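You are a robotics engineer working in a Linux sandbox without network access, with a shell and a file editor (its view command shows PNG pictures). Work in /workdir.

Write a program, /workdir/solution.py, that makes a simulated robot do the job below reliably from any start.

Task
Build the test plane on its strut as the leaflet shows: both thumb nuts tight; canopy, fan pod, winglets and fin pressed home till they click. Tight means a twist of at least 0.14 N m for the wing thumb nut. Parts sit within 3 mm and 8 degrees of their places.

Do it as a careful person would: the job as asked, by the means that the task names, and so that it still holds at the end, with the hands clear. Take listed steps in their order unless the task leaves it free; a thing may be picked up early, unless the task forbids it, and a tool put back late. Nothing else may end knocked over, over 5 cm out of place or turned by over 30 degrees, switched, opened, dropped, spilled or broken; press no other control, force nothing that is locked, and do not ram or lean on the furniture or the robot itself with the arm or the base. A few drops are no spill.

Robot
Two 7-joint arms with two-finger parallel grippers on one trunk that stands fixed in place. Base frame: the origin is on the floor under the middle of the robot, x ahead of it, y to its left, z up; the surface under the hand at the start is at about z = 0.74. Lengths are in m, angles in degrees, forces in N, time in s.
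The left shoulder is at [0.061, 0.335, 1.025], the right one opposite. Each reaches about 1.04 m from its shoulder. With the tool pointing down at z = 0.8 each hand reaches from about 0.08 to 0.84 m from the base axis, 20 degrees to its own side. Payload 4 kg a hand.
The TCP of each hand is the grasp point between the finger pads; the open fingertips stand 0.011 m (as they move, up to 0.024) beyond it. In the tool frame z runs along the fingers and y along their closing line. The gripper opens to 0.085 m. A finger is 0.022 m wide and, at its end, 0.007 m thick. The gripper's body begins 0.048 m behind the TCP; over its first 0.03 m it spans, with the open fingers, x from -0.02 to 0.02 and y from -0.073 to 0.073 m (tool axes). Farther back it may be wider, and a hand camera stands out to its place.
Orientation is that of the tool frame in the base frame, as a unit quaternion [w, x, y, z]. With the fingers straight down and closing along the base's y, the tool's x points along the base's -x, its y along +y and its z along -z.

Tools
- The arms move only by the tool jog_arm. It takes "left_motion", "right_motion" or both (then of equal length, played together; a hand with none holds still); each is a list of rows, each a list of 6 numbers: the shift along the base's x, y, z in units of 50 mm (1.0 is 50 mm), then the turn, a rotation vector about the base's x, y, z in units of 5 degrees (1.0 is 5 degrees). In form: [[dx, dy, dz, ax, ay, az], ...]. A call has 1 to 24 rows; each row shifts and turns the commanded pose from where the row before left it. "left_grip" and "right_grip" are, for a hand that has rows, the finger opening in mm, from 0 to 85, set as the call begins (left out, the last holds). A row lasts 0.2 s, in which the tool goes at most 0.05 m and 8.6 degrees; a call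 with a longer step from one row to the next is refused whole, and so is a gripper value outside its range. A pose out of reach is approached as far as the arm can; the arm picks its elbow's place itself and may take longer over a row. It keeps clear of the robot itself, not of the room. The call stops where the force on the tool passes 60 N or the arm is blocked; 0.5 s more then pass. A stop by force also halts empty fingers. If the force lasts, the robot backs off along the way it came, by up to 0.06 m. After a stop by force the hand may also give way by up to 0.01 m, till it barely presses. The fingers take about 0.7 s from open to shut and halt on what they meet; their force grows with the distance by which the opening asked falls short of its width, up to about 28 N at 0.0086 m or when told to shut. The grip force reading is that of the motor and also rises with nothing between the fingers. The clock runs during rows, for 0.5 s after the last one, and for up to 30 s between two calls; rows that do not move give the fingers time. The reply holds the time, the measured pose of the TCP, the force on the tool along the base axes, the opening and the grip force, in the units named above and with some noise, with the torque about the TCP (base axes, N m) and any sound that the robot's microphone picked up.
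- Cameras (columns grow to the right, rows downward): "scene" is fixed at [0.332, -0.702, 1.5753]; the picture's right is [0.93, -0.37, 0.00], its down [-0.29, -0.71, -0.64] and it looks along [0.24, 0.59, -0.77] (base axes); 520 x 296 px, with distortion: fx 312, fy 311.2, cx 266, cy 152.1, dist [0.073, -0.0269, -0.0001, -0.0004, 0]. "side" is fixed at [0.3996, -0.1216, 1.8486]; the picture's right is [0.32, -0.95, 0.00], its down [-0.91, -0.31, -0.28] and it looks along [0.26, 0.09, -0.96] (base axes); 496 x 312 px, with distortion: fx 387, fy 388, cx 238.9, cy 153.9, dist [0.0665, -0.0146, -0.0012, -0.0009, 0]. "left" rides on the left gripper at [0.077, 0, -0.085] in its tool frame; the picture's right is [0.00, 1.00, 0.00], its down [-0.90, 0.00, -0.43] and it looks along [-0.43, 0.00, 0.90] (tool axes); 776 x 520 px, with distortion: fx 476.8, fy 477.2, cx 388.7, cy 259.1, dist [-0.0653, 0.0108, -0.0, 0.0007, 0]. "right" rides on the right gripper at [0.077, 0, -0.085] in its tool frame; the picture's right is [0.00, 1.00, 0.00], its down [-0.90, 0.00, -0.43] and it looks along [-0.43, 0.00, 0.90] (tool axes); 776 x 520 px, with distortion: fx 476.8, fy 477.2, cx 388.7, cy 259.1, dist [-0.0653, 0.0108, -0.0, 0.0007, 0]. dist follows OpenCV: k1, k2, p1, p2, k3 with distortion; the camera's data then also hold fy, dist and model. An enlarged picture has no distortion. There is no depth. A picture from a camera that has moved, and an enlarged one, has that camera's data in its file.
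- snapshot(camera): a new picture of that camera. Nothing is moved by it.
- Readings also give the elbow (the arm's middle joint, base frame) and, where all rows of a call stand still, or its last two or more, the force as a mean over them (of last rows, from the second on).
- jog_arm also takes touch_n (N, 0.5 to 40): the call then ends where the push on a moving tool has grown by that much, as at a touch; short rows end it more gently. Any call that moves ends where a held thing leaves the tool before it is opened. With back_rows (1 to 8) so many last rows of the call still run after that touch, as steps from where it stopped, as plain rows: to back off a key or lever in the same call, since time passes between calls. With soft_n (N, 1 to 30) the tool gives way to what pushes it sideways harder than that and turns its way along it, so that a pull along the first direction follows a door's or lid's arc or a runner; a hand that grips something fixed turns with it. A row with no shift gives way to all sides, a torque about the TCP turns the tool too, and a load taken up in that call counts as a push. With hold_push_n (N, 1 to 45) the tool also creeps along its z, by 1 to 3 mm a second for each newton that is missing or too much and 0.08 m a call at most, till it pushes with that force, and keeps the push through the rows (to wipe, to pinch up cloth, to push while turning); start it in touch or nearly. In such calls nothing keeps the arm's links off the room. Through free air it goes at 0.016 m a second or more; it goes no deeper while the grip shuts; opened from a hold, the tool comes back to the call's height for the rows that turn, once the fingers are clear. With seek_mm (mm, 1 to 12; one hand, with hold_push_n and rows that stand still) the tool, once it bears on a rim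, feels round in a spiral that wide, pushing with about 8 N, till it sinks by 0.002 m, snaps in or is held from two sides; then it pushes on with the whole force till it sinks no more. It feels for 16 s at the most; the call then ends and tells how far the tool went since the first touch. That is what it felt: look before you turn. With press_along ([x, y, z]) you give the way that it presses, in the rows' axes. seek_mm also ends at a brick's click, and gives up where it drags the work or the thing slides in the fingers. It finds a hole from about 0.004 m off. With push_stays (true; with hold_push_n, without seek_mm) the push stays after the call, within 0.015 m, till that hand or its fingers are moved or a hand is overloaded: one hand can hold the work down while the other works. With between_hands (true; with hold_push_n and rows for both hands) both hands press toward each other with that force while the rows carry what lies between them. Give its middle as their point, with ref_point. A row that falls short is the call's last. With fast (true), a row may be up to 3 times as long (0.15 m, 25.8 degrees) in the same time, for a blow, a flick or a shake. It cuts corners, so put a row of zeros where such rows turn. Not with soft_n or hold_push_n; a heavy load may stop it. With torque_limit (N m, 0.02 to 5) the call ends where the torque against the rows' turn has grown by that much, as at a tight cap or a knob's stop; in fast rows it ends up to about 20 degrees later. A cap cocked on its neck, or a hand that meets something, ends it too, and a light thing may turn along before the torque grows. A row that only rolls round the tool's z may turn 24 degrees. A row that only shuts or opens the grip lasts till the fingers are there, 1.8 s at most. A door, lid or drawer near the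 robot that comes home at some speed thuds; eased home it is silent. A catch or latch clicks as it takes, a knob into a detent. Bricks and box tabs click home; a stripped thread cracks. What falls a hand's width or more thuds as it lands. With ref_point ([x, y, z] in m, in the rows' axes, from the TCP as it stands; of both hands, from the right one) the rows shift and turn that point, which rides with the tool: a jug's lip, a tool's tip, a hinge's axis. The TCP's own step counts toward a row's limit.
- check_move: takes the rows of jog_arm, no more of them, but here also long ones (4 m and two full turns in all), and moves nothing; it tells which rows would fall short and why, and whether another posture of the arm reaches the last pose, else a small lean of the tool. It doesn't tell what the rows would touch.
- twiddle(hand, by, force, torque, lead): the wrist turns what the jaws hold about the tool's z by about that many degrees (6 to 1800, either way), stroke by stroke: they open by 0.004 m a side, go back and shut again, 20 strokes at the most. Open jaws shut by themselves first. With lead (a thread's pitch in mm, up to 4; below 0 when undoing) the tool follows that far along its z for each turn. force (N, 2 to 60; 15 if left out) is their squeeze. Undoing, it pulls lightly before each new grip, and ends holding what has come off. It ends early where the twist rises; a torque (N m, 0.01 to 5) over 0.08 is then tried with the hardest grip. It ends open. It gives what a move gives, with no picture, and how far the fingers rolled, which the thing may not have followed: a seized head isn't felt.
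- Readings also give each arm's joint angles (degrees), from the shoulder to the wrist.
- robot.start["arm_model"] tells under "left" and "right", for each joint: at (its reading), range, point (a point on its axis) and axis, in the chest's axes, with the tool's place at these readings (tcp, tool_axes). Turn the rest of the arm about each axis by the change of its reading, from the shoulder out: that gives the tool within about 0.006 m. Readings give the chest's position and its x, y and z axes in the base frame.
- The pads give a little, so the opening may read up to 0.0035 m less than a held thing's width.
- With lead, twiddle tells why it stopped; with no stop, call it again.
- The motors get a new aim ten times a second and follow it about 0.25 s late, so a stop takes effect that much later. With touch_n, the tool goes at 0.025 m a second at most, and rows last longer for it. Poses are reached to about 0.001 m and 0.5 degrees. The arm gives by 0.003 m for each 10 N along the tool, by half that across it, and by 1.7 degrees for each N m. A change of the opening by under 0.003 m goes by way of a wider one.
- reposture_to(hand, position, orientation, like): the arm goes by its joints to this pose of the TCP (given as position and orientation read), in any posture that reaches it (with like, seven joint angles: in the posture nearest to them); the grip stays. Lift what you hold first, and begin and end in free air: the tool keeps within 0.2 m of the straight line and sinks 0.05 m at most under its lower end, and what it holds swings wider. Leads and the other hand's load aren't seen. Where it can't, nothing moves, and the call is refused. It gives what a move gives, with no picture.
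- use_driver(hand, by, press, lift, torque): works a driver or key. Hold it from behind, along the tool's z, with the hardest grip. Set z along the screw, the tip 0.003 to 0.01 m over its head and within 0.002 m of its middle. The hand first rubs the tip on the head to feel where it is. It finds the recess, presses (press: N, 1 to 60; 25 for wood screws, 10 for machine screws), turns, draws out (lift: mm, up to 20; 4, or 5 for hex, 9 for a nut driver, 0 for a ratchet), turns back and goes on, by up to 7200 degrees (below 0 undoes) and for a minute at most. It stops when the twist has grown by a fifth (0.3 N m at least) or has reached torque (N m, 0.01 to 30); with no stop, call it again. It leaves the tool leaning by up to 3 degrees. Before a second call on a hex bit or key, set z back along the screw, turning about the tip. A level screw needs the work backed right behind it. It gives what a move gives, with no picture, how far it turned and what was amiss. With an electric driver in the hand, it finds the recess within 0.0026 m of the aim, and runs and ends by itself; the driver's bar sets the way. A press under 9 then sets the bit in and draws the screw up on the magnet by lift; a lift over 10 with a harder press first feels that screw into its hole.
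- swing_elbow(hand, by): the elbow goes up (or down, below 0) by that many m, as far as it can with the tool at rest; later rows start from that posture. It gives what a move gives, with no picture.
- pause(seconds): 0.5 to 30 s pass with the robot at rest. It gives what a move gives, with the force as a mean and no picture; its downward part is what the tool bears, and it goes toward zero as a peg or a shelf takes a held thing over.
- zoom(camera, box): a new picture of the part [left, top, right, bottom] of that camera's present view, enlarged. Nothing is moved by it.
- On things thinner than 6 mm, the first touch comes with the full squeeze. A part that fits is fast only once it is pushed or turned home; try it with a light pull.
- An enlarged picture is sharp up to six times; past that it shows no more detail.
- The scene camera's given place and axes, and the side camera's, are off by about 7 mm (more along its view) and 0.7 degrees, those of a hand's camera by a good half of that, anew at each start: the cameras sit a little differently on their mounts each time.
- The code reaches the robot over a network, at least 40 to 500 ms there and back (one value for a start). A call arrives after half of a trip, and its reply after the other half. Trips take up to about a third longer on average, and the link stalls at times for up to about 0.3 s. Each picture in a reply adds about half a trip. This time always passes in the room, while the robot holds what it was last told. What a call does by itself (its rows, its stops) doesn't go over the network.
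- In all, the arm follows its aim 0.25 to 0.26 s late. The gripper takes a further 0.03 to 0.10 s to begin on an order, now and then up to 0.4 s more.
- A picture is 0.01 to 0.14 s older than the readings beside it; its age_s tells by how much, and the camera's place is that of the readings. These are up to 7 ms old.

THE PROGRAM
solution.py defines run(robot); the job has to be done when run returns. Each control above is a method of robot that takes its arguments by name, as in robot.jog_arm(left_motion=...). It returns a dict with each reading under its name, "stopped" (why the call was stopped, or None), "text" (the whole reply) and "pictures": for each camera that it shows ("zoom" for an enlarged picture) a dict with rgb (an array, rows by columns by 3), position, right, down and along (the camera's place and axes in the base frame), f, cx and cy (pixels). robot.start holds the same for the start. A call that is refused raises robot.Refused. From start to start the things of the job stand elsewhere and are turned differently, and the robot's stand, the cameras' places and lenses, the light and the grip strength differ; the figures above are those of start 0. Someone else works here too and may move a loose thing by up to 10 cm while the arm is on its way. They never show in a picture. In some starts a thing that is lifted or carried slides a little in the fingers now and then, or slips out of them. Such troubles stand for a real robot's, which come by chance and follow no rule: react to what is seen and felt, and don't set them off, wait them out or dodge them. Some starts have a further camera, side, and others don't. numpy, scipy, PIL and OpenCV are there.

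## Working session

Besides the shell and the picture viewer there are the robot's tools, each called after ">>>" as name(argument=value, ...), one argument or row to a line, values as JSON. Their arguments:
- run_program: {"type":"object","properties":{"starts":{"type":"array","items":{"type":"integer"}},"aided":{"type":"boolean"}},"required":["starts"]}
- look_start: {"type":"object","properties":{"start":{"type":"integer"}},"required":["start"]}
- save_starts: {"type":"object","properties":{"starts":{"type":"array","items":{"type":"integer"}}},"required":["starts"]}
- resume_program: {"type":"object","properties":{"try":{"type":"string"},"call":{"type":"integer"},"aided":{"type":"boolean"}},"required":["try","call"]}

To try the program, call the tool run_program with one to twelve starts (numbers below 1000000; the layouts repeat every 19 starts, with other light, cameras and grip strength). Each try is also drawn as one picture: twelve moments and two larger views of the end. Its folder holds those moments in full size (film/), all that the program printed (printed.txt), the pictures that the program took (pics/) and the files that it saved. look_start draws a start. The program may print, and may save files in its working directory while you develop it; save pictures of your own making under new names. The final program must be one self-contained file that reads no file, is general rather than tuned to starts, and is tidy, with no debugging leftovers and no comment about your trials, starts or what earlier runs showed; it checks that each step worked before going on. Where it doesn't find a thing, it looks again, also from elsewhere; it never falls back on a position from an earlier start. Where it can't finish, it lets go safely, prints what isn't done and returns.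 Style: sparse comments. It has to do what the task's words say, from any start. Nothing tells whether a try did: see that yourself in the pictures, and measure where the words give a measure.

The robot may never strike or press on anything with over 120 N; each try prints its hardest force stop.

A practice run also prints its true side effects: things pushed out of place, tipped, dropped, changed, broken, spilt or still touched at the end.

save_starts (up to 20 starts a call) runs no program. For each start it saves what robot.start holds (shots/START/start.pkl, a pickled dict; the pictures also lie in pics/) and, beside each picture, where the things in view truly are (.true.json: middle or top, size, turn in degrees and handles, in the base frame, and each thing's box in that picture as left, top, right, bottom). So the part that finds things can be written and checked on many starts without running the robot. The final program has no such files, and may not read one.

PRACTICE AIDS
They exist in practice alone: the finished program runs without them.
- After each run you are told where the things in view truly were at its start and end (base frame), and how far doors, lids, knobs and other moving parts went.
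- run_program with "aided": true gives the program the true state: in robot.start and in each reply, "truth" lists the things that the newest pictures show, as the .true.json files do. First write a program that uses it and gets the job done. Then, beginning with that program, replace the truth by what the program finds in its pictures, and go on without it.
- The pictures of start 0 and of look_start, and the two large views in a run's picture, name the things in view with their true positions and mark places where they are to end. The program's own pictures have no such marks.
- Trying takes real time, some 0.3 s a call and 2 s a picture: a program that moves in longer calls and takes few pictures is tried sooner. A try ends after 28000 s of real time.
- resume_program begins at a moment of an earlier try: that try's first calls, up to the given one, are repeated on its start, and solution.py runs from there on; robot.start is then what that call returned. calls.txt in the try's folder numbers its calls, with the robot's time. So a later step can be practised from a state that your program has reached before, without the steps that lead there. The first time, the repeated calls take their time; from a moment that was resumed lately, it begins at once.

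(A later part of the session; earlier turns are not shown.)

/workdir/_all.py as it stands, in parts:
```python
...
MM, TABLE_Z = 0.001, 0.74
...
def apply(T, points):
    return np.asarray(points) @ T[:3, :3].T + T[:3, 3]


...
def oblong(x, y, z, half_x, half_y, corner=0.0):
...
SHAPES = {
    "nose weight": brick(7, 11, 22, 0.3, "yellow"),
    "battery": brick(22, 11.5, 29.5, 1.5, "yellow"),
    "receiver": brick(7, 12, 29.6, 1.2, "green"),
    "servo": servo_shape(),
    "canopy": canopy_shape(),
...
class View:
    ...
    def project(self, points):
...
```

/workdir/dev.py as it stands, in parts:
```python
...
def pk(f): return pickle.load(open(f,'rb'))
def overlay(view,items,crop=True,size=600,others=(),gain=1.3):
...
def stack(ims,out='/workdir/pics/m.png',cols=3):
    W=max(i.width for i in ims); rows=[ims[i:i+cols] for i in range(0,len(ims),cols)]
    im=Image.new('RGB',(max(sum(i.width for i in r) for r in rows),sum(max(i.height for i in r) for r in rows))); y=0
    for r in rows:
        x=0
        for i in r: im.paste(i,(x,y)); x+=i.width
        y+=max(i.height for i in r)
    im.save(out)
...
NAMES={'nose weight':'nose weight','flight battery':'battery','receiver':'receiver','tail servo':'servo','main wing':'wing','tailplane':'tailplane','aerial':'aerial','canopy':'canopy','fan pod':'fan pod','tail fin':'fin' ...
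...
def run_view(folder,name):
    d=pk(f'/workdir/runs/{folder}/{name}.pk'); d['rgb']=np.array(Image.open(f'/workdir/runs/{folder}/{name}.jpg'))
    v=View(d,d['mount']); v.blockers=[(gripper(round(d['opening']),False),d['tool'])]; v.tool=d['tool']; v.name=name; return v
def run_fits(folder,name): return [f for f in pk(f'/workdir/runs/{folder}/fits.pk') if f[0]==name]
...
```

View /workdir/runs/023_start3/pics/000_side.png

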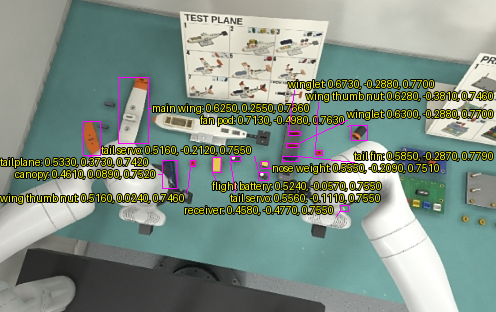

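```bash
cd /workdir && python3 - <<'E'
from dev import *
ims=[]
for folder,names in (('022_start2',['v053']),('022_start16',['v053']),('020_start3',['v052'])):
  for n in names:
    v=run_view(folder,n); F=[f for f in run_fits(folder,n) if f[1] in('joined','fuselage')]
    T=F[-1][3]
    P=v.project(apply(T,oblong(127.35,0,5.3,10,14)*MM)); lo=(P.min(0)-10).astype(int); hi=(P.max(0)+10).astype(int); sc=4
    im=Image.fromarray(np.clip(v.rgb[lo[1]:hi[1],lo[0]:hi[0]]*1.6,0,255).astype(np.uint8)).resize(tuple((hi-lo)*sc),Image.BICUBIC); d=ImageDraw.Draw(im)
    for z,c in((-7,(255,0,255)),(-13.7,(0,255,255))):
        Q=(v.project(apply(T,oblong(127.35,0,z,7.3,11.3)*MM))-lo+.5)*sc
        for q in Q: d.ellipse([q[0]-2,q[1]-2,q[0]+2,q[1]+2],fill=c)
    ims.append(im)
stack(ims)
E
```

```text
(no output)
```

View /workdir/pics/m.png

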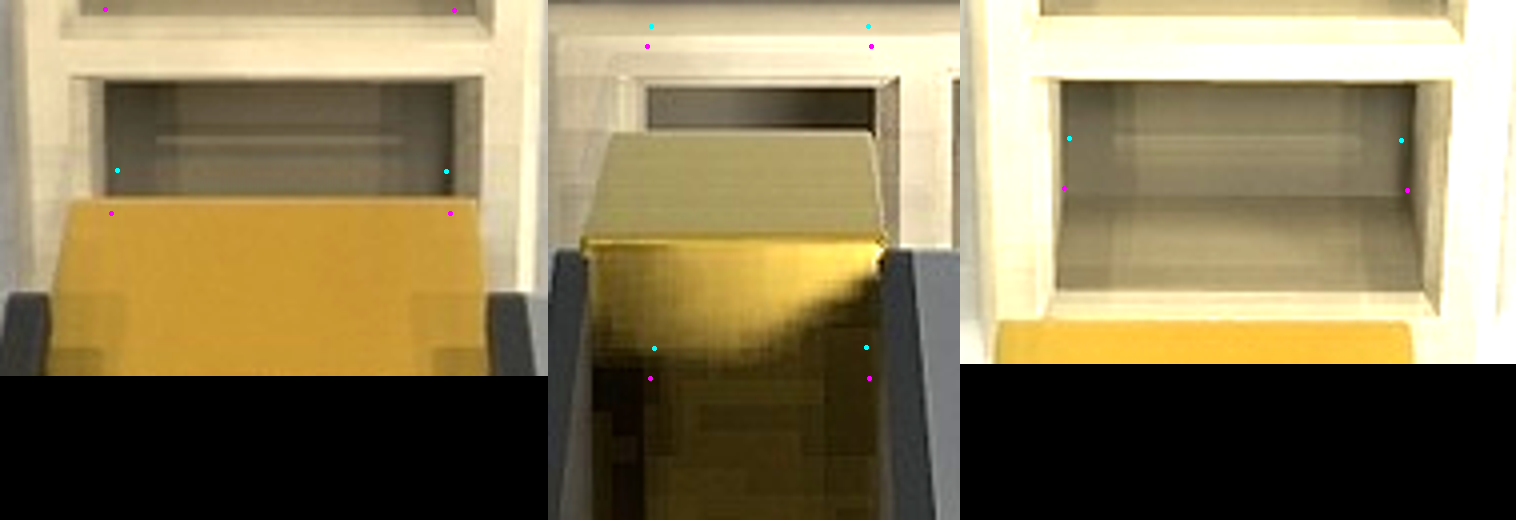

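```bash
cd /workdir && python3 - <<'E'
from dev import *
ims=[]
for folder in ('022_start2','022_start16','022_start0','022_start7'):
    F=[f for f in pk(f'runs/{folder}/fits.pk') if f[4] in('in_hand','slid')]
    for n,k,T0,T,who in F:
        v=run_view(folder,n); d=pk(f'runs/{folder}/{n}.pk'); S=SHAPES[k]
        tr=[t for t in d['truth'] if NAMES.get(t['name'])==k]
        print(folder,n,k,who,'prior',np.round(apply(T0,S.middle)*1000,1),'fit',np.round(apply(T,S.middle)*1000,1),[(t['centre'],t['tilt']) for t in tr], pk(sorted(glob.glob(f'runs/{folder}/state*'))[0])['hands'][d['side']=='right'][1]*1000)
        if folder=='022_start2': ims.append(overlay(v,[(S,T)],size=600))
stack(ims)
E
```

```text
022_start2 v053 nose weight in_hand prior [623.9 565.7 854.7] fit [624.2 564.5 854.7] [([0.625, 0.565, 0.853], 0)] [ 0.65126178 -0.24448427 -0.        ]
022_start2 v053 nose weight slid prior [623.9 565.7 854.7] fit [624.2 567.2 849.3] [([0.625, 0.565, 0.853], 0)] [ 0.65126178 -0.24448427 -0.        ]
022_start16 v053 nose weight in_hand prior [676.8 117.3 854.3] fit [676.5 117.4 854.2] [([0.677, 0.118, 0.855], 0)] [-0.34804879  0.47041712  0.        ]
022_start16 v076 nose weight in_hand prior [673.4 119.9 854.3] fit [673.8 120.  854.3] [([0.674, 0.119, 0.852], 0)] [ 0.34804879 -0.47041712 -0.        ]
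022_start16 v076 nose weight slid prior [673.4 119.9 854.3] fit [673.9 117.7 850.5] [([0.674, 0.119, 0.852], 0)] [ 0.34804879 -0.47041712 -0.        ]
022_start0 v051 nose weight in_hand prior [673.5 118.  855. ] fit [674.4 117.8 855.3] [([0.674, 0.118, 0.855], 0)] [ 0.2595866  -0.03171522  0.        ]
022_start0 v074 nose weight in_hand prior [674.4 117.5 854.4] fit [674.2 116.9 854.4] [([0.674, 0.117, 0.853], 0)] [-0.2595866   0.03171522 -0.        ]
022_start7 v048 nose weight in_hand prior [674.5  17.8 853.3] fit [673.9  18.6 853.3] [([0.675, 0.02, 0.853], 0)] [ 0.11219374  0.59446523 -0.        ]
```

View /workdir/pics/m.png

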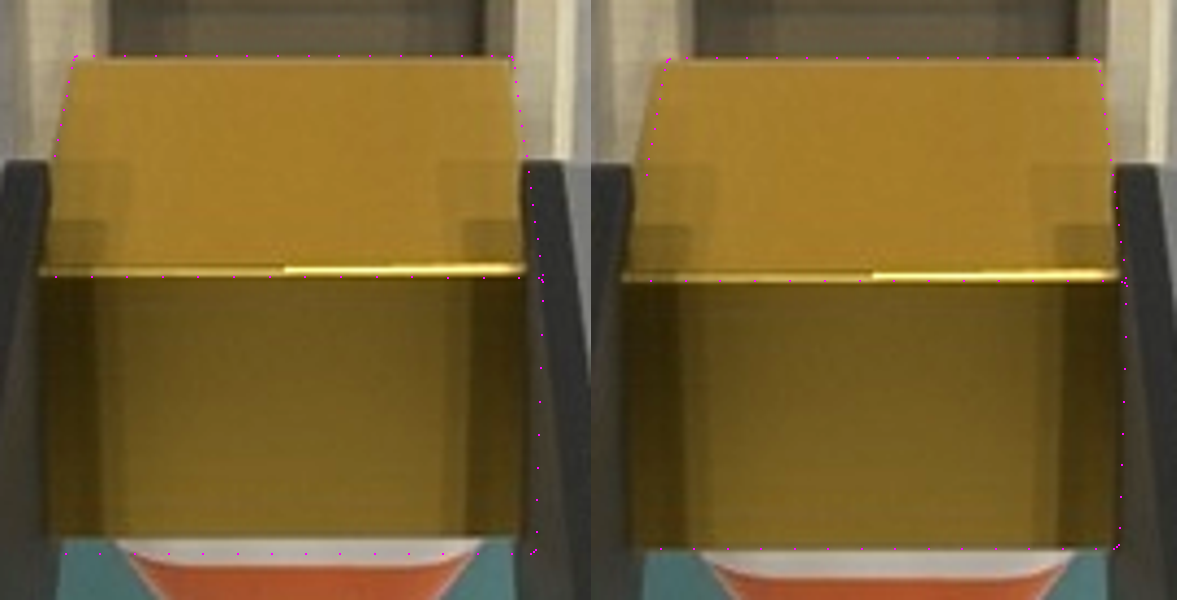

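```bash
cd /workdir && grep -h 'MOVE\|hold \|fit in_hand' runs/020_start3/log.txt | cut -c1-130 | head -70; python3 - <<'E'
from dev import *
for folder in ('019_start3','020_start3','021_start3'):
    try: F=[f for f in pk(f'runs/{folder}/fits.pk') if f[4] in('in_hand',)]
    except Exception as e: print(e); continue
    seen=set()
    for n,k,T0,T,who in F:
        if n in seen: continue
        seen.add(n)
        d=pk(f'runs/{folder}/{n}.pk'); S=SHAPES[k]
        if not d.get('truth'): continue
        c=apply(T0,S.middle)*1000
        tr=sorted([np.array(t['centre'])*1000-c for t in d['truth'] if NAMES.get(t['name'])==k],key=norm)
        print(folder,n,k,'truth-prior',np.round(tr[0],1),'fit-prior',np.round(apply(T,S.middle)*1000-c,1))
E
```

```text
== MOVE nose weight right mount roll0 w22 sqTrue tilt 5/5 cost 0.7 from [ 554.7 -209.8  740. ] [174.2   0.    0. ] to [625.  118.3
   fit in_hand nose weight score 0.65 n62 moved [2.  0.  0.8] [-0.  -1.8  0. ]
== MOVE battery left mount roll0 w23 sqTrue tilt 0/0 cost 0.3 from [523.1 -56.1 740.3] [6.5 0.  0. ] to [625.   84.  810.4] [90.  
   fit in_hand battery score 0.86 n126 moved [ 0.2  0.4 -0.5] [-0.   1.3  0.1]
== MOVE receiver right mount roll0 w24 sqTrue tilt 0/0 cost 0.4 from [ 457.  -477.4  740. ] [32.8  0.  -0. ] to [624.9  49.7 810.4
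   fit in_hand receiver score 0.66 n91 moved [-0.2 -0.1 -0.4] [0. 1. 0.]
== MOVE servo right mount roll0 w12 sqTrue tilt 0/0 cost 0.2 from [ 515.7 -211.   740.2] [69.4  0.  -0. ] to [624.9 -65.4 805.1] [
   fit in_hand servo score 0.86 n192 moved [-0.5 -0.4  0.1] [ 0.   0.5 -0.1]
== MOVE servo right mount roll0 w12 sqTrue tilt 0/0 cost 0.5 from [ 555.1 -110.9  740.5] [103.9  -0.   -0. ] to [ 624.9 -101.5  80
   fit in_hand servo score 0.88 n197 moved [-1.  -0.4  0.7] [ 0.   0.5 -0.1]
== MOVE canopy left mount roll0 w38 sqTrue tilt 0/0 cost 0.0 from [461.1  90.  740.4] [-161.2    0.     0. ] to [625.   84.  820.1
   fit in_hand canopy score 0.81 n172 moved [0.  0.4 1.1] [0.  0.5 0.1]
== MOVE tailplane left relay w36 sqFalse tilt 3/3 cost 1.1 from [532.9 374.4 743.1] [120.3 -13.5   0.5] to [ 439.5 -140.   744.9] 
== MOVE tailplane left mount roll0 w40 sqTrue tilt 15/15 cost 0.9 from [533.4 374.2 742.2] [120.4   0.3  -0.1] to [ 624.8 -189.8  
== MOVE tailplane left mount roll0 w40 sqTrue tilt 15/15 cost 0.9 from [533.5 374.1 741.9] [120.2   0.2   0.2] to [ 624.8 -189.8  
   fit in_hand tailplane score 0.96 n199 moved [ 0.4  0.8 -1.6] [ 2.8 -0.  -0.1]
== MOVE thumb nut left relay w20 sqTrue tilt 0/0 cost 0.0 from [515.4  24.4 740. ] [-0.  0. -0.] to [420. 180. 740.] [0. 0. 0.]
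== MOVE wing left mount roll0 w18 sqTrue tilt 2/0 cost 0.0 from [624.7 260.4 756. ] [90.1 -2.2  0.1] to [624.9  -5.3 820.1] [90.  
   fit in_hand wing score 0.84 n356 moved [-0.9  0.4 -1.4] [-0.   2.   0.1]
== MOVE thumb nut left mount roll0 w20 sqTrue tilt 0/0 cost 0.0 from [421.2 178.9 740. ] [ 0. -0.  0.] to [586.9  -5.2 834.2] [90.
== MOVE thumb nut left mount roll0 w20 sqTrue tilt 0/0 cost 0.0 from [509.3  79.2 740. ] [0. 0. 0.] to [586.9  -5.2 834.2] [90.  0
   fit in_hand thumb nut score 0.82 n36 moved [ 0.1 -0.  -0.1] [0.6 0.  0. ]
   fit in_hand thumb nut score 0.93 n36 moved [0.  0.2 0.5] [0.8 0.  0. ]
== MOVE thumb nut right mount roll0 w20 sqTrue tilt 0/0 cost 0.0 from [ 627.6 -380.5  740. ] [-0.  0. -0.] to [662.9  -5.3 834.2] 
== MOVE thumb nut right mount roll0 w20 sqTrue tilt 0/0 cost 0.0 from [ 627.6 -380.5  740. ] [-0.  0. -0.] to [662.9  -5.3 834.2] 
   fit in_hand thumb nut score 0.81 n36 moved [ 0.1 -0.7 -0.5] [0.6 0.  0. ]
#320 t941 twid l by=720 lead=0.8 torque=0.2 -> [577.   12.8 855.6] tilt1 F [0.3, 1.5, -1.1] w0.0 J [-78. -34.] fingers rolled: 0.0
#322 t944 twid l by=720 lead=0.8 torque=0.2 -> [575.4  12.6 856.7] tilt1 F [0.3, 1.2, -0.1] w0.0 J [-77. -34.] fingers rolled: 0.0
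#324 t948 twid l by=720 lead=0.8 torque=0.2 -> [575.8  12.3 857.1] tilt1 F [0.1, 2.0, -1.8] w0.0 J [-76. -33.] fingers rolled: 0.0
#326 t951 twid l by=720 lead=0.8 torque=0.2 -> [577.2  12.8 856.9] tilt1 F [-0.4, 1.3, -1.6] w0.0 J [-75. -32.] fingers rolled: 0.
#328 t954 twid l by=720 lead=0.8 torque=0.2 -> [577.4  13.5 856.8] tilt1 F [0.0, 0.3, -0.5] w0.0 J [-74. -32.] fingers rolled: 0.0
#330 t958 twid l by=720 lead=0.8 torque=0.2 -> [578.   13.6 856.5] tilt1 F [-1.5, 3.2, -0.8] w0.0 J [-73. -31.] fingers rolled: 0.
== MOVE winglet right mount roll0 w4 sqTrue tilt 0/0 cost 0.0 from [ 672.9 -284.2  751.9] [89.9  0.   0. ] to [484.1  -9.6 825.2] 
== MOVE winglet right mount roll0 w4 sqTrue tilt 0/0 cost 0.0 from [ 672.9 -284.2  751.9] [89.9  0.   0. ] to [484.1  -9.6 825.2] 
== MOVE winglet right mount roll0 w4 sqTrue tilt 0/0 cost 0.0 from [ 672.9 -284.2  751.9] [89.9  0.   0. ] to [484.1  -9.6 825.2] 
== MOVE winglet right mount roll0 w4 sqTrue tilt 0/0 cost 0.0 from [ 672.9 -284.2  751.9] [89.9  0.   0. ] to [484.1  -9.6 825.2] 
== MOVE winglet right mount roll0 w4 sqTrue tilt 0/0 cost 0.0 from [ 672.9 -284.2  751.9] [89.9  0.   0. ] to [484.1  -9.6 825.2] 
== MOVE winglet right mount roll0 w4 sqTrue tilt 0/0 cost 0.0 from [ 672.9 -284.2  751.9] [89.9  0.   0. ] to [484.1  -9.6 825.2] 
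== MOVE winglet right mount roll0 w4 sqTrue tilt 0/0 cost 0.0 from [ 672.9 -284.2  751.9] [89.9  0.   0. ] to [484.1  -9.6 825.2] 
== MOVE winglet right mount roll0 w4 sqTrue tilt 0/0 cost 0.0 from [ 672.9 -284.2  751.9] [89.9  0.   0. ] to [484.1  -9.6 825.2] 
== MOVE winglet right mount roll0 w4 sqTrue tilt 0/0 cost 0.0 from [ 672.9 -284.2  751.9] [89.9  0.   0. ] to [484.1  -9.6 825.2] 
   fit in_hand winglet score 0.74 n98 moved [ 0.2 -0.5  0.5] [-0.1 -1.1 -0.1]
== MOVE winglet right mount roll0 w4 sqTrue tilt 60/60 cost 2.4 from [ 629.4 -284.2  751.9] [89.9  0.   0. ] to [766.5 -10.5 825.1
   fit in_hand winglet score 0.89 n12 moved [-1.7  0.  -0.8] [ 0.  -0.1 -0. ]
== MOVE fan pod right mount roll0 w30 sqTrue tilt 0/0 cost 0.0 from [ 714.  -498.4  740. ] [150.1  -0.    0. ] to [625.3  -8.1 833
   fit in_hand fan pod score 0.90 n149 moved [ 0.1 -0.3  1.2] [ 0.1 -0.3  0. ]
== MOVE aerial right mount roll0 w10 sqTrue tilt 0/0 cost 0.4 from [ 714.9 -284.3  748.9] [89.9  0.   0. ] to [ 624.8 -126.6  810.
   fit in_hand aerial score 0.52 n134 moved [-0.8 -0.   0.3] [ 0.   0.9 -0. ]
   fit in_hand aerial score 0.55 n143 moved [ 0.  -0.4  0.3] [ 0.1 -0.6  0. ]
== MOVE fin right mount roll0 w4 sqTrue tilt 0/0 cost 0.0 from [ 584.9 -284.1  745.7] [89.9  0.   0. ] to [ 624.6 -189.6  812.8] [
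   fit in_hand fin score 0.90 n129 moved [ 0.2 -0.4  0.4] [ 0.  -1.  -0.2]
[Errno 2] No such file or directory: 'runs/021_start3/fits.pk'
```

```bash
cd /workdir && for s in 16 0 7; do echo "--- $s"; grep -n -A26 'MOVE' runs/022_start$s/log.txt | cut -c1-190 | head -75; done
```

```text
--- 16
58:== MOVE nose weight right mount roll0 w14 sqTrue tilt 15/15 cost 1.2 from [ 609.9 -345.3  740.1] [109.3   0.    0. ] to [674.7 117.6 814.7] [90.  0.  0.]
59-#39 t99 jog_ l motion=14 -> [ 299.9  330.3 1055.3] tilt0 F [-0.2, 0.9, 0.1] w85.3 J [11. -2.]
60-#40 t102 jog_ r motion=7 grip=28.0 -> [ 586.1 -349.   972.9] tilt15 F [0.9, -0.6, 0.4] w27.6 J [14. 36.]
61-#41 t104 jog_ r motion=6 -> [ 589.4 -352.8  848.7] tilt15 F [0.3, -0.8, -0.5] w27.6 J [ 9. 43.]
62-#42 picture v042 zoom
63-   fit check nose weight score 0.96 n66 moved [ 0.1 -0.1 -0. ] [0.  0.  0.1]
64-   alike 0.88 414
65-#43 t108 jog_ r touch_n=4 motion=9 -> [ 604.4 -346.5  782.2] tilt15 F [0.5, 1.2, -0.1] w27.6 J [ 5. 45.]
66-#44 t109 jog_ r touch_n=4 motion=2 -> [ 605.  -345.   778.3] tilt15 F [0.1, 0.4, 0.0] w27.6 J [ 5. 45.]
67-#45 t110 jog_ r motion=2 -> [ 605.4 -345.9  779.7] tilt15 F [-0.5, 0.6, 0.5] w27.6 J [ 5. 45.]
68-#46 t112 jog_ r motion=2 -> [ 604.6 -344.8  779.2] tilt15 F [-0.3, -0.9, -1.1] w27.6 J [ 4. 45.]
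69-#47 t112 jog_ r motion=2 -> [ 604.9 -345.   779.5] tilt15 F [-0.7, 0.0, -0.3] w27.6 J [ 4. 45.]
70-#48 t114 jog_ r motion=2 -> [ 604.6 -345.   779.4] tilt15 F [0.7, -0.8, 0.3] w27.6 J [ 5. 45.]
71-#49 t115 jog_ r motion=3 grip=0.0 -> [ 604.7 -345.1  779.7] tilt15 F [0.1, -0.2, -0.3] w14.3 J [ 5. 45.]
72-#50 t120 jog_ r motion=18 -> [652.9 104.9 971.6] tilt15 F [-0.9, 0.2, -0.4] w14.3 J [ 23. -34.]
73-#51 t122 repo r  -> [654.2 104.4 970.7] tilt15 F [0.7, -0.4, 0.1] w14.3 J [  1. -40.]
74-#52 t123 jog_ r motion=5 -> [671.7 117.8 882.9] tilt15 F [-0.4, 0.2, 0.1] w14.3 J [  1. -41.]
75-#53 picture v053 zoom
76-   fit in_hand nose weight score 0.95 n44 moved [ 0.1  0.3 -0.1] [-0.1 -0.   0. ]
77-   hold  [-0.3 -0.1 -0. ] [ 0.   0.1 -0. ]
78-   fit aligned joined score 0.67 n239 moved [-1. -0.  0.] [-0. -0. -0.]
79-#54 t125 jog_ r motion=2 -> [671.  115.9 867.9] tilt15 F [-1.1, -0.1, -0.4] w14.3 J [  1. -42.]
80-#55 t126 jog_ r touch_n=4 motion=7 -> [669.9 117.5 862.8] tilt15 F [-0.7, -1.1, 0.1] w14.3 J [  1. -42.] stopped in row 5 (right hand): TOUCH; 
81-#56 t127 jog_ r motion=1 -> [670.  116.4 867.7] tilt15 F [0.1, 0.8, -1.0] w14.3 J [  1. -42.]
82-#57 t129 jog_ r touch_n=4 motion=7 -> [669.8 117.1 862.4] tilt15 F [-1.2, 0.9, -1.1] w14.3 J [  1. -42.] stopped in row 5 (right hand): TOUCH; 
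83-#58 t137 jog_ r hold_push_n=8 press_along=[-0.0, -0.0, -1.0] seek_mm=2.5 motion=6 -> [668.9 115.7 852.7] tilt16 F [0.2, 0.2, 0.2] w14.3 J [  1. -43.] the right tool went since the first t
84-#59 t138 jog_ r motion=1 grip=22.0 -> [668.6 115.6 852.7] tilt16 F [0.0, 0.1, -0.6] w22.1 J [  1. -43.]
--
96:== MOVE nose weight left mount roll0 w22 sqTrue tilt 0/0 cost 0.5 from [674.7 117.5 815. ] [90.1 -0.1 -0.1] to [674.7 117.6 814.7] [90.  0.  0.]
97-#62 t145 jog_ r motion=15 -> [ 299.  -330.2 1054.2] tilt0 F [-0.1, 0.4, 0.1] w22.1 J [10. -2.]
98-#63 t147 repo r  -> [ 300.3 -329.6 1055. ] tilt0 F [0.4, -1.2, 0.2] w22.1 J [ 1. -0.]
99-#64 t150 jog_ l motion=11 grip=36.0 -> [674.  115.8 971.7] tilt0 F [0.9, 0.6, 0.9] w35.9 J [  17. -104.]
100-#65 t151 jog_ l motion=3 -> [673.8 116.9 923. ] tilt0 F [0.2, -0.5, 0.6] w35.9 J [  17. -103.]
101-#66 picture v066 zoom
102-   fit check nose weight score 0.84 n69 moved [-0. -0. -0.] [ 0.  -0.1 -0. ]
103-   alike 0.55 547
104-#67 t155 jog_ l touch_n=4 motion=9 -> [674.4 118.6 856.7] tilt0 F [1.1, -1.1, 0.3] w35.9 J [  16. -102.]
105-#68 t156 jog_ l touch_n=4 motion=2 -> [675.5 118.8 853. ] tilt0 F [-0.6, -0.5, 1.1] w35.9 J [  16. -102.]
106-#69 t157 jog_ l motion=2 -> [675.6 118.8 853.2] tilt0 F [1.0, -0.7, 0.3] w35.9 J [  16. -102.]
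107-#70 t158 jog_ l motion=2 -> [675.7 119.  852.1] tilt0 F [1.2, -0.8, -0.3] w35.9 J [  16. -102.]
108-#71 t159 jog_ l motion=2 -> [676.5 118.1 852.3] tilt0 F [1.2, 0.2, 0.3] w35.9 J [  17. -102.]
109-#72 t160 jog_ l motion=2 -> [676.5 118.2 852.5] tilt0 F [0.0, -0.3, -0.5] w35.9 J [  17. -102.]
110-#73 t162 jog_ l motion=3 grip=0.0 -> [675.5 118.  852.8] tilt0 F [-2.7, 0.0, 0.9] w22.1 J [  17. -102.]
111-#74 t164 jog_ l motion=7 -> [675.9 119.1 971.3] tilt0 F [-0.1, 1.1, 0.5] w22.1 J [  17. -104.]
112-#75 t165 jog_ l motion=4 -> [673.7 120.5 881.1] tilt0 F [-0.3, -0.1, -0.4] w22.1 J [  17. -102.]
113-#76 picture v076 zoom
114-   fit in_hand nose weight score 0.63 n81 moved [ 0.1 -0.4 -0. ] [ 0.   0.2 -0. ]
115-   hold !! SLID [-2.2  0.6  3.8] [ 0.  -0.1  0. ]
116-   fit aligned joined score 0.74 n184 moved [-0.2 -0.4  0. ] [ 0. -0. -0.]
117-#77 t167 jog_ l motion=2 -> [674.3 123.4 870.1] tilt0 F [0.1, -0.9, -0.5] w22.1 J [  17. -101.]
118-#78 t169 jog_ l touch_n=4 motion=7 -> [674.9 121.4 865.8] tilt0 F [0.1, 0.5, -0.5] w22.1 J [  17. -102.] stopped in row 5 (left hand): TOUCH; 
119-#79 t170 jog_ l motion=1 -> [675.9 121.6 869.4] tilt0 F [0.3, 0.6, 0.2] w22.1 J [  17. -102.]
120-#80 t171 jog_ l touch_n=4 motion=7 -> [674.9 121.8 865.7] tilt0 F [-1.0, 0.7, 0.0] w22.1 J [  17. -102.] stopped in row 5 (left hand): TOUCH; 
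121-#81 t176 jog_ l hold_push_n=8 press_along=[-0.0, -0.0, -1.0] seek_mm=2.5 motion=6 -> [674.8 119.2 852.9] tilt0 F [1.1, -0.3, 1.0] w22.1 J [  16. -102.] the left tool went since the first
122-#82 t178 jog_ l motion=1 grip=30.0 -> [674.8 119.2 852.8] tilt0 F [1.0, 0.7, -0.3] w30.1 J [  16. -102.]
--- 0
58:== MOVE nose weight right mount roll0 w14 sqTrue tilt 15/15 cost 1.2 from [ 580.2 -483.3  740. ] [22.8  0.  -0. ] to [674.2 117.8 814.7] [-90.  -0.   0.]
59-#39 t115 jog_ l motion=14 -> [ 300.2  329.3 1054.1] tilt0 F [0.3, 1.2, -0.2] w85.2 J [11. -3.]
60-#40 t118 jog_ r motion=9 grip=28.0 -> [ 589.7 -504.5  970.5] tilt15 F [0.2, 0.3, 0.6] w27.9 J [ 29. -32.]
61-#41 t120 repo r  -> [ 589.5 -504.7  970.3] tilt15 F [-0.7, 0.1, 0.2] w27.9 J [  1. -42.]
62-#42 t122 jog_ r motion=6 -> [ 589.3 -504.5  844.9] tilt15 F [0.1, 0.9, 0.5] w27.9 J [  1. -39.]
63-#43 picture v043 zoom
64-   fit check nose weight score 0.91 n98 moved [ 2.1  1.1 -0. ] [ 0.  -0.   3.7]
65-   alike 0.91 503
66-#44 t128 jog_ r touch_n=4 motion=9 -> [ 583.6 -486.1  782.7] tilt15 F [-0.9, -0.2, 0.5] w27.9 J [  0. -36.]
67-#45 t129 jog_ r touch_n=4 motion=2 -> [ 583.1 -485.   778. ] tilt15 F [-0.7, -0.3, -0.5] w27.9 J [  0. -36.]
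68-#46 t131 jog_ r motion=3 grip=0.0 -> [ 583.2 -485.1  778. ] tilt15 F [-0.3, 0.3, 0.0] w13.9 J [  0. -36.]
69-#47 t137 jog_ r motion=24 -> [ 624.2 -152.3  970.7] tilt15 F [0.1, -0.5, -0.8] w13.9 J [-20.  44.]
70-#48 t140 jog_ r motion=13 -> [655.2 103.4 970.4] tilt15 F [0.5, 0.3, -0.6] w13.9 J [-34. 132.]
71-#49 t143 repo r  -> [654.3 104.3 969.8] tilt15 F [0.0, -0.5, -0.5] w13.9 J [ -2. 140.]
72-#50 t145 jog_ r motion=5 -> [670.  117.9 882. ] tilt15 F [0.2, -0.3, -1.2] w13.9 J [ -2. 138.]
73-#51 picture v051 zoom
74-   fit in_hand nose weight score 0.90 n54 moved [0.2 0.8 0.2] [-0. -0.  0.]
75-   hold  [-0.9 -0.2 -0. ] [ 0.  0. -0.]
76-   fit aligned joined score 0.65 n325 moved [-1. -0. -0.] [ 0. -0.  0.]
77-#52 t147 jog_ r motion=2 -> [669.7 116.7 865.4] tilt15 F [-0.2, -0.2, -1.0] w13.9 J [ -2. 138.]
78-#53 t149 jog_ r touch_n=4 motion=7 -> [670.8 116.7 852.4] tilt15 F [2.3, -0.5, 0.4] w13.9 J [ -2. 136.]
79-#54 t150 jog_ r motion=1 grip=22.0 -> [669.8 117.3 852.4] tilt15 F [-0.2, -0.7, -0.2] w21.9 J [ -2. 136.]
80-#55 t152 jog_ r motion=6 -> [651.6 117.5 920.2] tilt15 F [-0.4, 0.9, 0.4] w21.9 J [ -2. 137.]
81-#56 picture v056 zoom
82-   fit aligned joined score 0.69 n299 moved [-0.9  0.  -0. ] [-0. -0. -0.]
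83-   fit in_place nose weight score 0.54 n60 moved [-0.   0.2  0.7] [-0.4  0.   0. ]
84-   fit in_place nose weight score 0.61 n64 moved [0.2 0.1 0.2] [0. 0. 0.]
--
91:== MOVE nose weight left mount roll0 w22 sqTrue tilt 0/0 cost 0.6 from [673.9 117.5 814.7] [-90.    0.2  -0. ] to [674.2 117.8 814.7] [90.  0. -0.]
92-#57 t160 jog_ r motion=24 -> [ 314.  -311.7 1051.9] tilt1 F [-0.2, 0.6, -0.9] w21.9 J [29. -2.]
93-#58 t161 jog_ r motion=1 -> [ 299.6 -330.9 1054.9] tilt0 F [-0.7, 0.1, 0.3] w21.9 J [31. -9.]
94-#59 t163 repo r  -> [ 300.5 -330.1 1054.9] tilt0 F [-0.6, -0.3, -0.1] w21.9 J [0. 1.]
95-#60 t167 jog_ l motion=11 grip=36.0 -> [674.4 116.7 971.4] tilt0 F [-0.3, -0.4, 0.0] w36.6 J [-5. 69.]
96-#61 t169 jog_ l motion=3 -> [674.  116.5 921.7] tilt0 F [0.1, 0.6, 0.2] w36.6 J [-5. 69.]
97-#62 picture v062 zoom
98-   fit check nose weight score 0.94 n68 moved [ 0.8  0.6 -0. ] [-0. -0.  0.]
99-   alike 0.81 549
100-#63 t173 jog_ l touch_n=4 motion=9 -> [674.7 115.8 856.2] tilt0 F [-0.4, 0.2, 0.3] w36.6 J [-5. 68.]
101-#64 t174 jog_ l touch_n=4 motion=2 -> [675.  116.4 852.1] tilt0 F [0.6, -0.5, 0.0] w36.6 J [-5. 68.]
102-#65 t175 jog_ l motion=2 -> [674.9 115.5 852.3] tilt0 F [0.4, -1.3, 0.3] w36.6 J [-5. 68.]
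103-#66 t176 jog_ l motion=2 -> [674.9 115.6 852.3] tilt0 F [-0.3, 0.5, 0.2] w36.6 J [-5. 68.]
104-#67 t178 jog_ l motion=2 -> [674.9 115.6 852.3] tilt0 F [-0.2, 0.5, 0.4] w36.6 J [-5. 68.]
105-#68 t179 jog_ l motion=2 -> [674.9 115.6 852.3] tilt0 F [0.1, 0.0, 0.3] w36.6 J [-5. 68.]
106-#69 t181 jog_ l motion=3 grip=0.0 -> [674.9 115.6 852.3] tilt0 F [-0.6, 0.2, 0.3] w22.0 J [-5. 68.]
107-#70 t186 jog_ l motion=24 -> [675.7 116.  970.6] tilt0 F [-0.2, 0.5, -0.5] w22.0 J [ 20. -70.]
108-#71 t188 jog_ l motion=4 -> [675.6 116.5 970.5] tilt0 F [-0.4, -0.8, -1.8] w22.0 J [  25. -101.]
109-#72 t191 repo l  -> [674.6 118.  970.5] tilt0 F [0.4, 0.3, -0.9] w22.0 J [   1. -109.]
110-#73 t192 jog_ l motion=4 -> [674.3 118.4 881. ] tilt0 F [0.1, 0.3, -1.1] w22.0 J [   2. -108.]
111-#74 picture v074 zoom
112-   fit in_hand nose weight score 0.87 n65 moved [-0.6  0.2  0. ] [0.  0.1 0. ]
113-   hold  [-0.6 -0.2 -0. ] [ 0.  -0.1 -0. ]
114-   fit aligned joined score 0.58 n183 moved [-0.9  0.3  0. ] [-0. -0.  0.]
115-#75 t194 jog_ l motion=2 -> [674.1 118.3 865.8] tilt0 F [0.8, -0.6, -1.4] w22.0 J [   2. -108.]
116-#76 t197 jog_ l touch_n=4 motion=7 -> [674.5 118.2 852.7] tilt0 F [3.3, -1.0, 0.0] w22.0 J [   2. -108.]
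117-#77 t198 jog_ l motion=1 grip=30.0 -> [673.6 118.6 852.7] tilt0 F [-0.6, 0.4, -0.3] w30.0 J [   2. -108.]
--- 7
58:== MOVE nose weight right mount roll0 w22 sqTrue tilt 0/0 cost 0.5 from [ 723.1 -563.6  740. ] [15.4  0.  -0. ] to [674.6  17.8 814.8] [89.9 -0.  -0. ]
59-#39 t95 jog_ l motion=15 -> [ 299.8  330.1 1054.7] tilt0 F [-0.9, -1.1, 0.7] w85.1 J [ 8. -1.]
60-#40 t98 jog_ r motion=11 grip=36.0 -> [ 691.7 -551.5  970.8] tilt0 F [-0.9, 0.4, -0.1] w36.4 J [14. 38.]
61-#41 t100 jog_ r motion=6 -> [ 722.5 -563.3  847.1] tilt0 F [-0.7, 1.0, -0.5] w36.4 J [13. 38.]
62-#42 picture v042 zoom
63-   fit check nose weight score 0.94 n102 moved [0.3 0.6 0. ] [-0.  0. -0.]
64-   alike 0.9 552
65-#43 t104 jog_ r touch_n=4 motion=9 -> [ 722.1 -562.8  781.2] tilt0 F [-0.7, -0.1, -0.4] w36.4 J [12. 39.]
66-#44 t105 jog_ r touch_n=4 motion=2 -> [ 722.5 -562.9  776.4] tilt0 F [-0.2, -0.1, 0.5] w36.4 J [12. 39.]
67-#45 t107 jog_ r motion=3 grip=0.0 -> [ 722.6 -562.8  776.6] tilt0 F [0.2, -0.4, 0.2] w21.8 J [12. 39.]
68-#46 t112 jog_ r motion=21 -> [641.9  -0.7 967.1] tilt0 F [-0.2, 0.8, -1.3] w21.8 J [-2. 60.]
69-#47 t114 jog_ r motion=5 -> [674.6  17.4 878.9] tilt0 F [1.5, -0.6, -0.7] w21.8 J [-2. 60.]
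70-#48 picture v048 zoom
71-   fit in_hand nose weight score 0.94 n83 moved [ 0.8  0.6 -0. ] [-0.  0.  0.]
72-   hold  [ 0.8 -0.6  0. ] [-0. -0. -0.]
73-   fit aligned joined score 0.71 n184 moved [-0.7  0.1  0. ] [-0. -0. -0.]
74-#49 t115 jog_ r motion=2 -> [674.9  15.6 863.7] tilt0 F [-0.5, 0.3, -0.5] w21.8 J [-2. 60.]
75-#50 t117 jog_ r touch_n=4 motion=7 -> [675.2  14.9 850.8] tilt0 F [-0.5, -1.5, -0.4] w21.8 J [-2. 60.]
76-#51 t118 jog_ r motion=1 grip=30.0 -> [675.2  14.9 851.1] tilt0 F [-0.2, 0.5, -0.4] w30.0 J [-2. 60.]
77-#52 t120 jog_ r motion=6 -> [669.5  11.1 920.8] tilt0 F [0.4, -0.8, -0.1] w30.0 J [-2. 61.]
78-#53 picture v053 zoom
79-   fit aligned joined score 0.85 n192 moved [-0.6 -0.   0. ] [ 0. -0. -0.]
80-   fit in_place nose weight score 0.51 n58 moved [-0.1  0.   0.2] [-0.  -0.1 -0. ]
81-   fit in_place nose weight score 0.66 n60 moved [ 0.4 -0.1 -0.3] [ 0.1  0.4 -0. ]
82-   fit in_place nose weight score 0.92 n67 moved [-0.3 -0.2  0.5] [ 0.1 -0.6  0.1]
83-   fit in_place nose weight score 0.86 n69 moved [ 0.2 -0.2 -0.4] [ 0.1 -0.1  0. ]
84-   alike 0.83 555
--
143:== MOVE nose weight left mount roll0 w22 sqTrue tilt 15/15 cost 1.1 from [796.3  30.9 740. ] [ 0.4 -0.   0. ] to [674.6  17.8 814.8] [-90.1   0.    0. ]
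144-#90 t208 jog_ r motion=14 -> [ 298.9 -330.1 1055.8] tilt0 F [0.0, 0.2, 0.0] w85.3 J [11. -2.]
145-#91 t212 jog_ l motion=13 grip=36.0 -> [749.3  42.4 970.3] tilt15 F [-0.2, 0.2, -0.1] w36.0 J [ -4. -26.]
146-#92 t214 jog_ l motion=6 -> [774.8  29.4 845.3] tilt15 F [0.4, -0.1, -0.1] w36.0 J [ -3. -28.]
147-#93 picture v093 zoom
148-   fit check nose weight score 0.00 n74 moved [-0. -0.  0.] [-0. -0.  0.]
149-   alike 0.0 453
150-!! TROUBLE the nose weight has moved
151-!! step the nose weight has moved
152--- state 93
153-#94 t216 jog_ l motion=6 grip=85.0 -> [766.6  41.9 969.8] tilt24 F [-0.3, 0.2, 0.6] w85.3 J [ -2. -29.]
154-#95 t217 jog_ l motion=3 -> [767.1  43.4 931. ] tilt25 F [0.7, 0.2, -0.1] w85.3 J [ -2. -30.]
155-#96 picture v096 wide
156-#97 t220 jog_ l motion=14 grip=85.0 -> [751.6 100.4 970.5] tilt15 F [0.5, -0.2, -0.3] w85.3 J [   6. -106.]
157-#98 t222 jog_ l motion=3 -> [751.2  98.7 915.3] tilt15 F [0.5, -0.9, -0.5] w85.3 J [   4. -106.]
158-#99 picture v099 wide
159-  recognise nose weight 2 (False,) {} False 0.4s
160-  recognise nose weight 2 (True,) {} False 0.0s
161-#100 t228 jog_ l motion=24 grip=85.0 -> [737.6   7.8 971.5] tilt19 F [-0.3, 0.6, 0.4] w85.3 J [-7. 52.]
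162-#101 t228 jog_ l motion=1 grip=85.0 -> [736.2   2.8 971. ] tilt20 F [0.6, 0.8, 0.0] w85.3 J [-10.  60.]
163-#102 t230 jog_ l motion=3 -> [736.3   2.8 923.4] tilt20 F [0.6, 0.2, 0.6] w85.3 J [-10.  58.]
164-#103 picture v103 wide
165-  recognise nose weight 3 (False,) {} False 0.3s
166-  recognise nose weight 3 (True,) {} False 0.0s
167-#104 t234 jog_ l motion=15 -> [ 300.1  329.2 1056.6] tilt0 F [0.3, 0.6, 0.6] w85.3 J [11. -3.]
168-#105 t236 jog_ r motion=5 grip=85.0 -> [ 495.2 -411.2 1053.5] tilt20 F [0.2, -0.1, 1.3] w85.3 J [20. 20.]
169-#106 t237 repo r  -> [ 496.2 -409.3 1052.6] tilt20 F [-0.3, -0.4, 0.7] w85.3 J [ 2. 17.]
--
205:== MOVE nose weight left mount roll0 w22 sqTrue tilt 15/15 cost 1.1 from [795.8  30.5 740. ] [0.1 0.  0. ] to [674.6  17.8 814.8] [-90.1   0.    0. ]
206-#129 t288 jog_ r motion=14 -> [ 298.2 -329.1 1056.5] tilt0 F [-1.1, -0.7, 0.2] w85.3 J [10. -3.]
207-#130 t292 jog_ l motion=13 grip=36.0 -> [748.7  43.9 971.2] tilt15 F [0.3, -0.7, 0.0] w35.6 J [ -4. -26.]
208-#131 t294 jog_ l motion=6 -> [773.7  30.9 846.1] tilt15 F [-0.4, -0.3, 0.3] w35.6 J [ -3. -28.]
209-#132 picture v132 zoom
210-   fit check nose weight score 0.00 n73 moved [ 0. -0.  0.] [ 0. -0. -0.]
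211-   alike 0.0 451
212-!! TROUBLE the nose weight has moved
213-!! step the nose weight has moved
214--- state 132
215-#133 t296 jog_ l motion=6 grip=85.0 -> [766.2  41.8 969. ] tilt25 F [-0.8, -0.7, 0.7] w85.4 J [ -3. -29.]
216-#134 t298 jog_ l motion=3 -> [766.3  43.2 931.3] tilt25 F [0.1, -0.2, 0.0] w85.4 J [ -2. -30.]
217-#135 picture v135 wide
218-#136 t301 jog_ l motion=14 grip=85.0 -> [752.1 100.5 970.3] tilt15 F [0.8, 0.4, -1.5] w85.4 J [   6. -106.]
219-#137 t303 jog_ l motion=3 -> [754.1 100.4 915.7] tilt15 F [0.1, -0.2, 0.1] w85.4 J [   4. -106.]
220-#138 picture v138 wide
221-  recognise nose weight 2 (False,) {} False 0.2s
222-  recognise nose weight 2 (True,) {} False 0.0s
223-#139 t308 jog_ l motion=24 grip=85.0 -> [737.3   8.  969.8] tilt19 F [-0.4, 0.6, -0.6] w85.4 J [-8. 52.]
```

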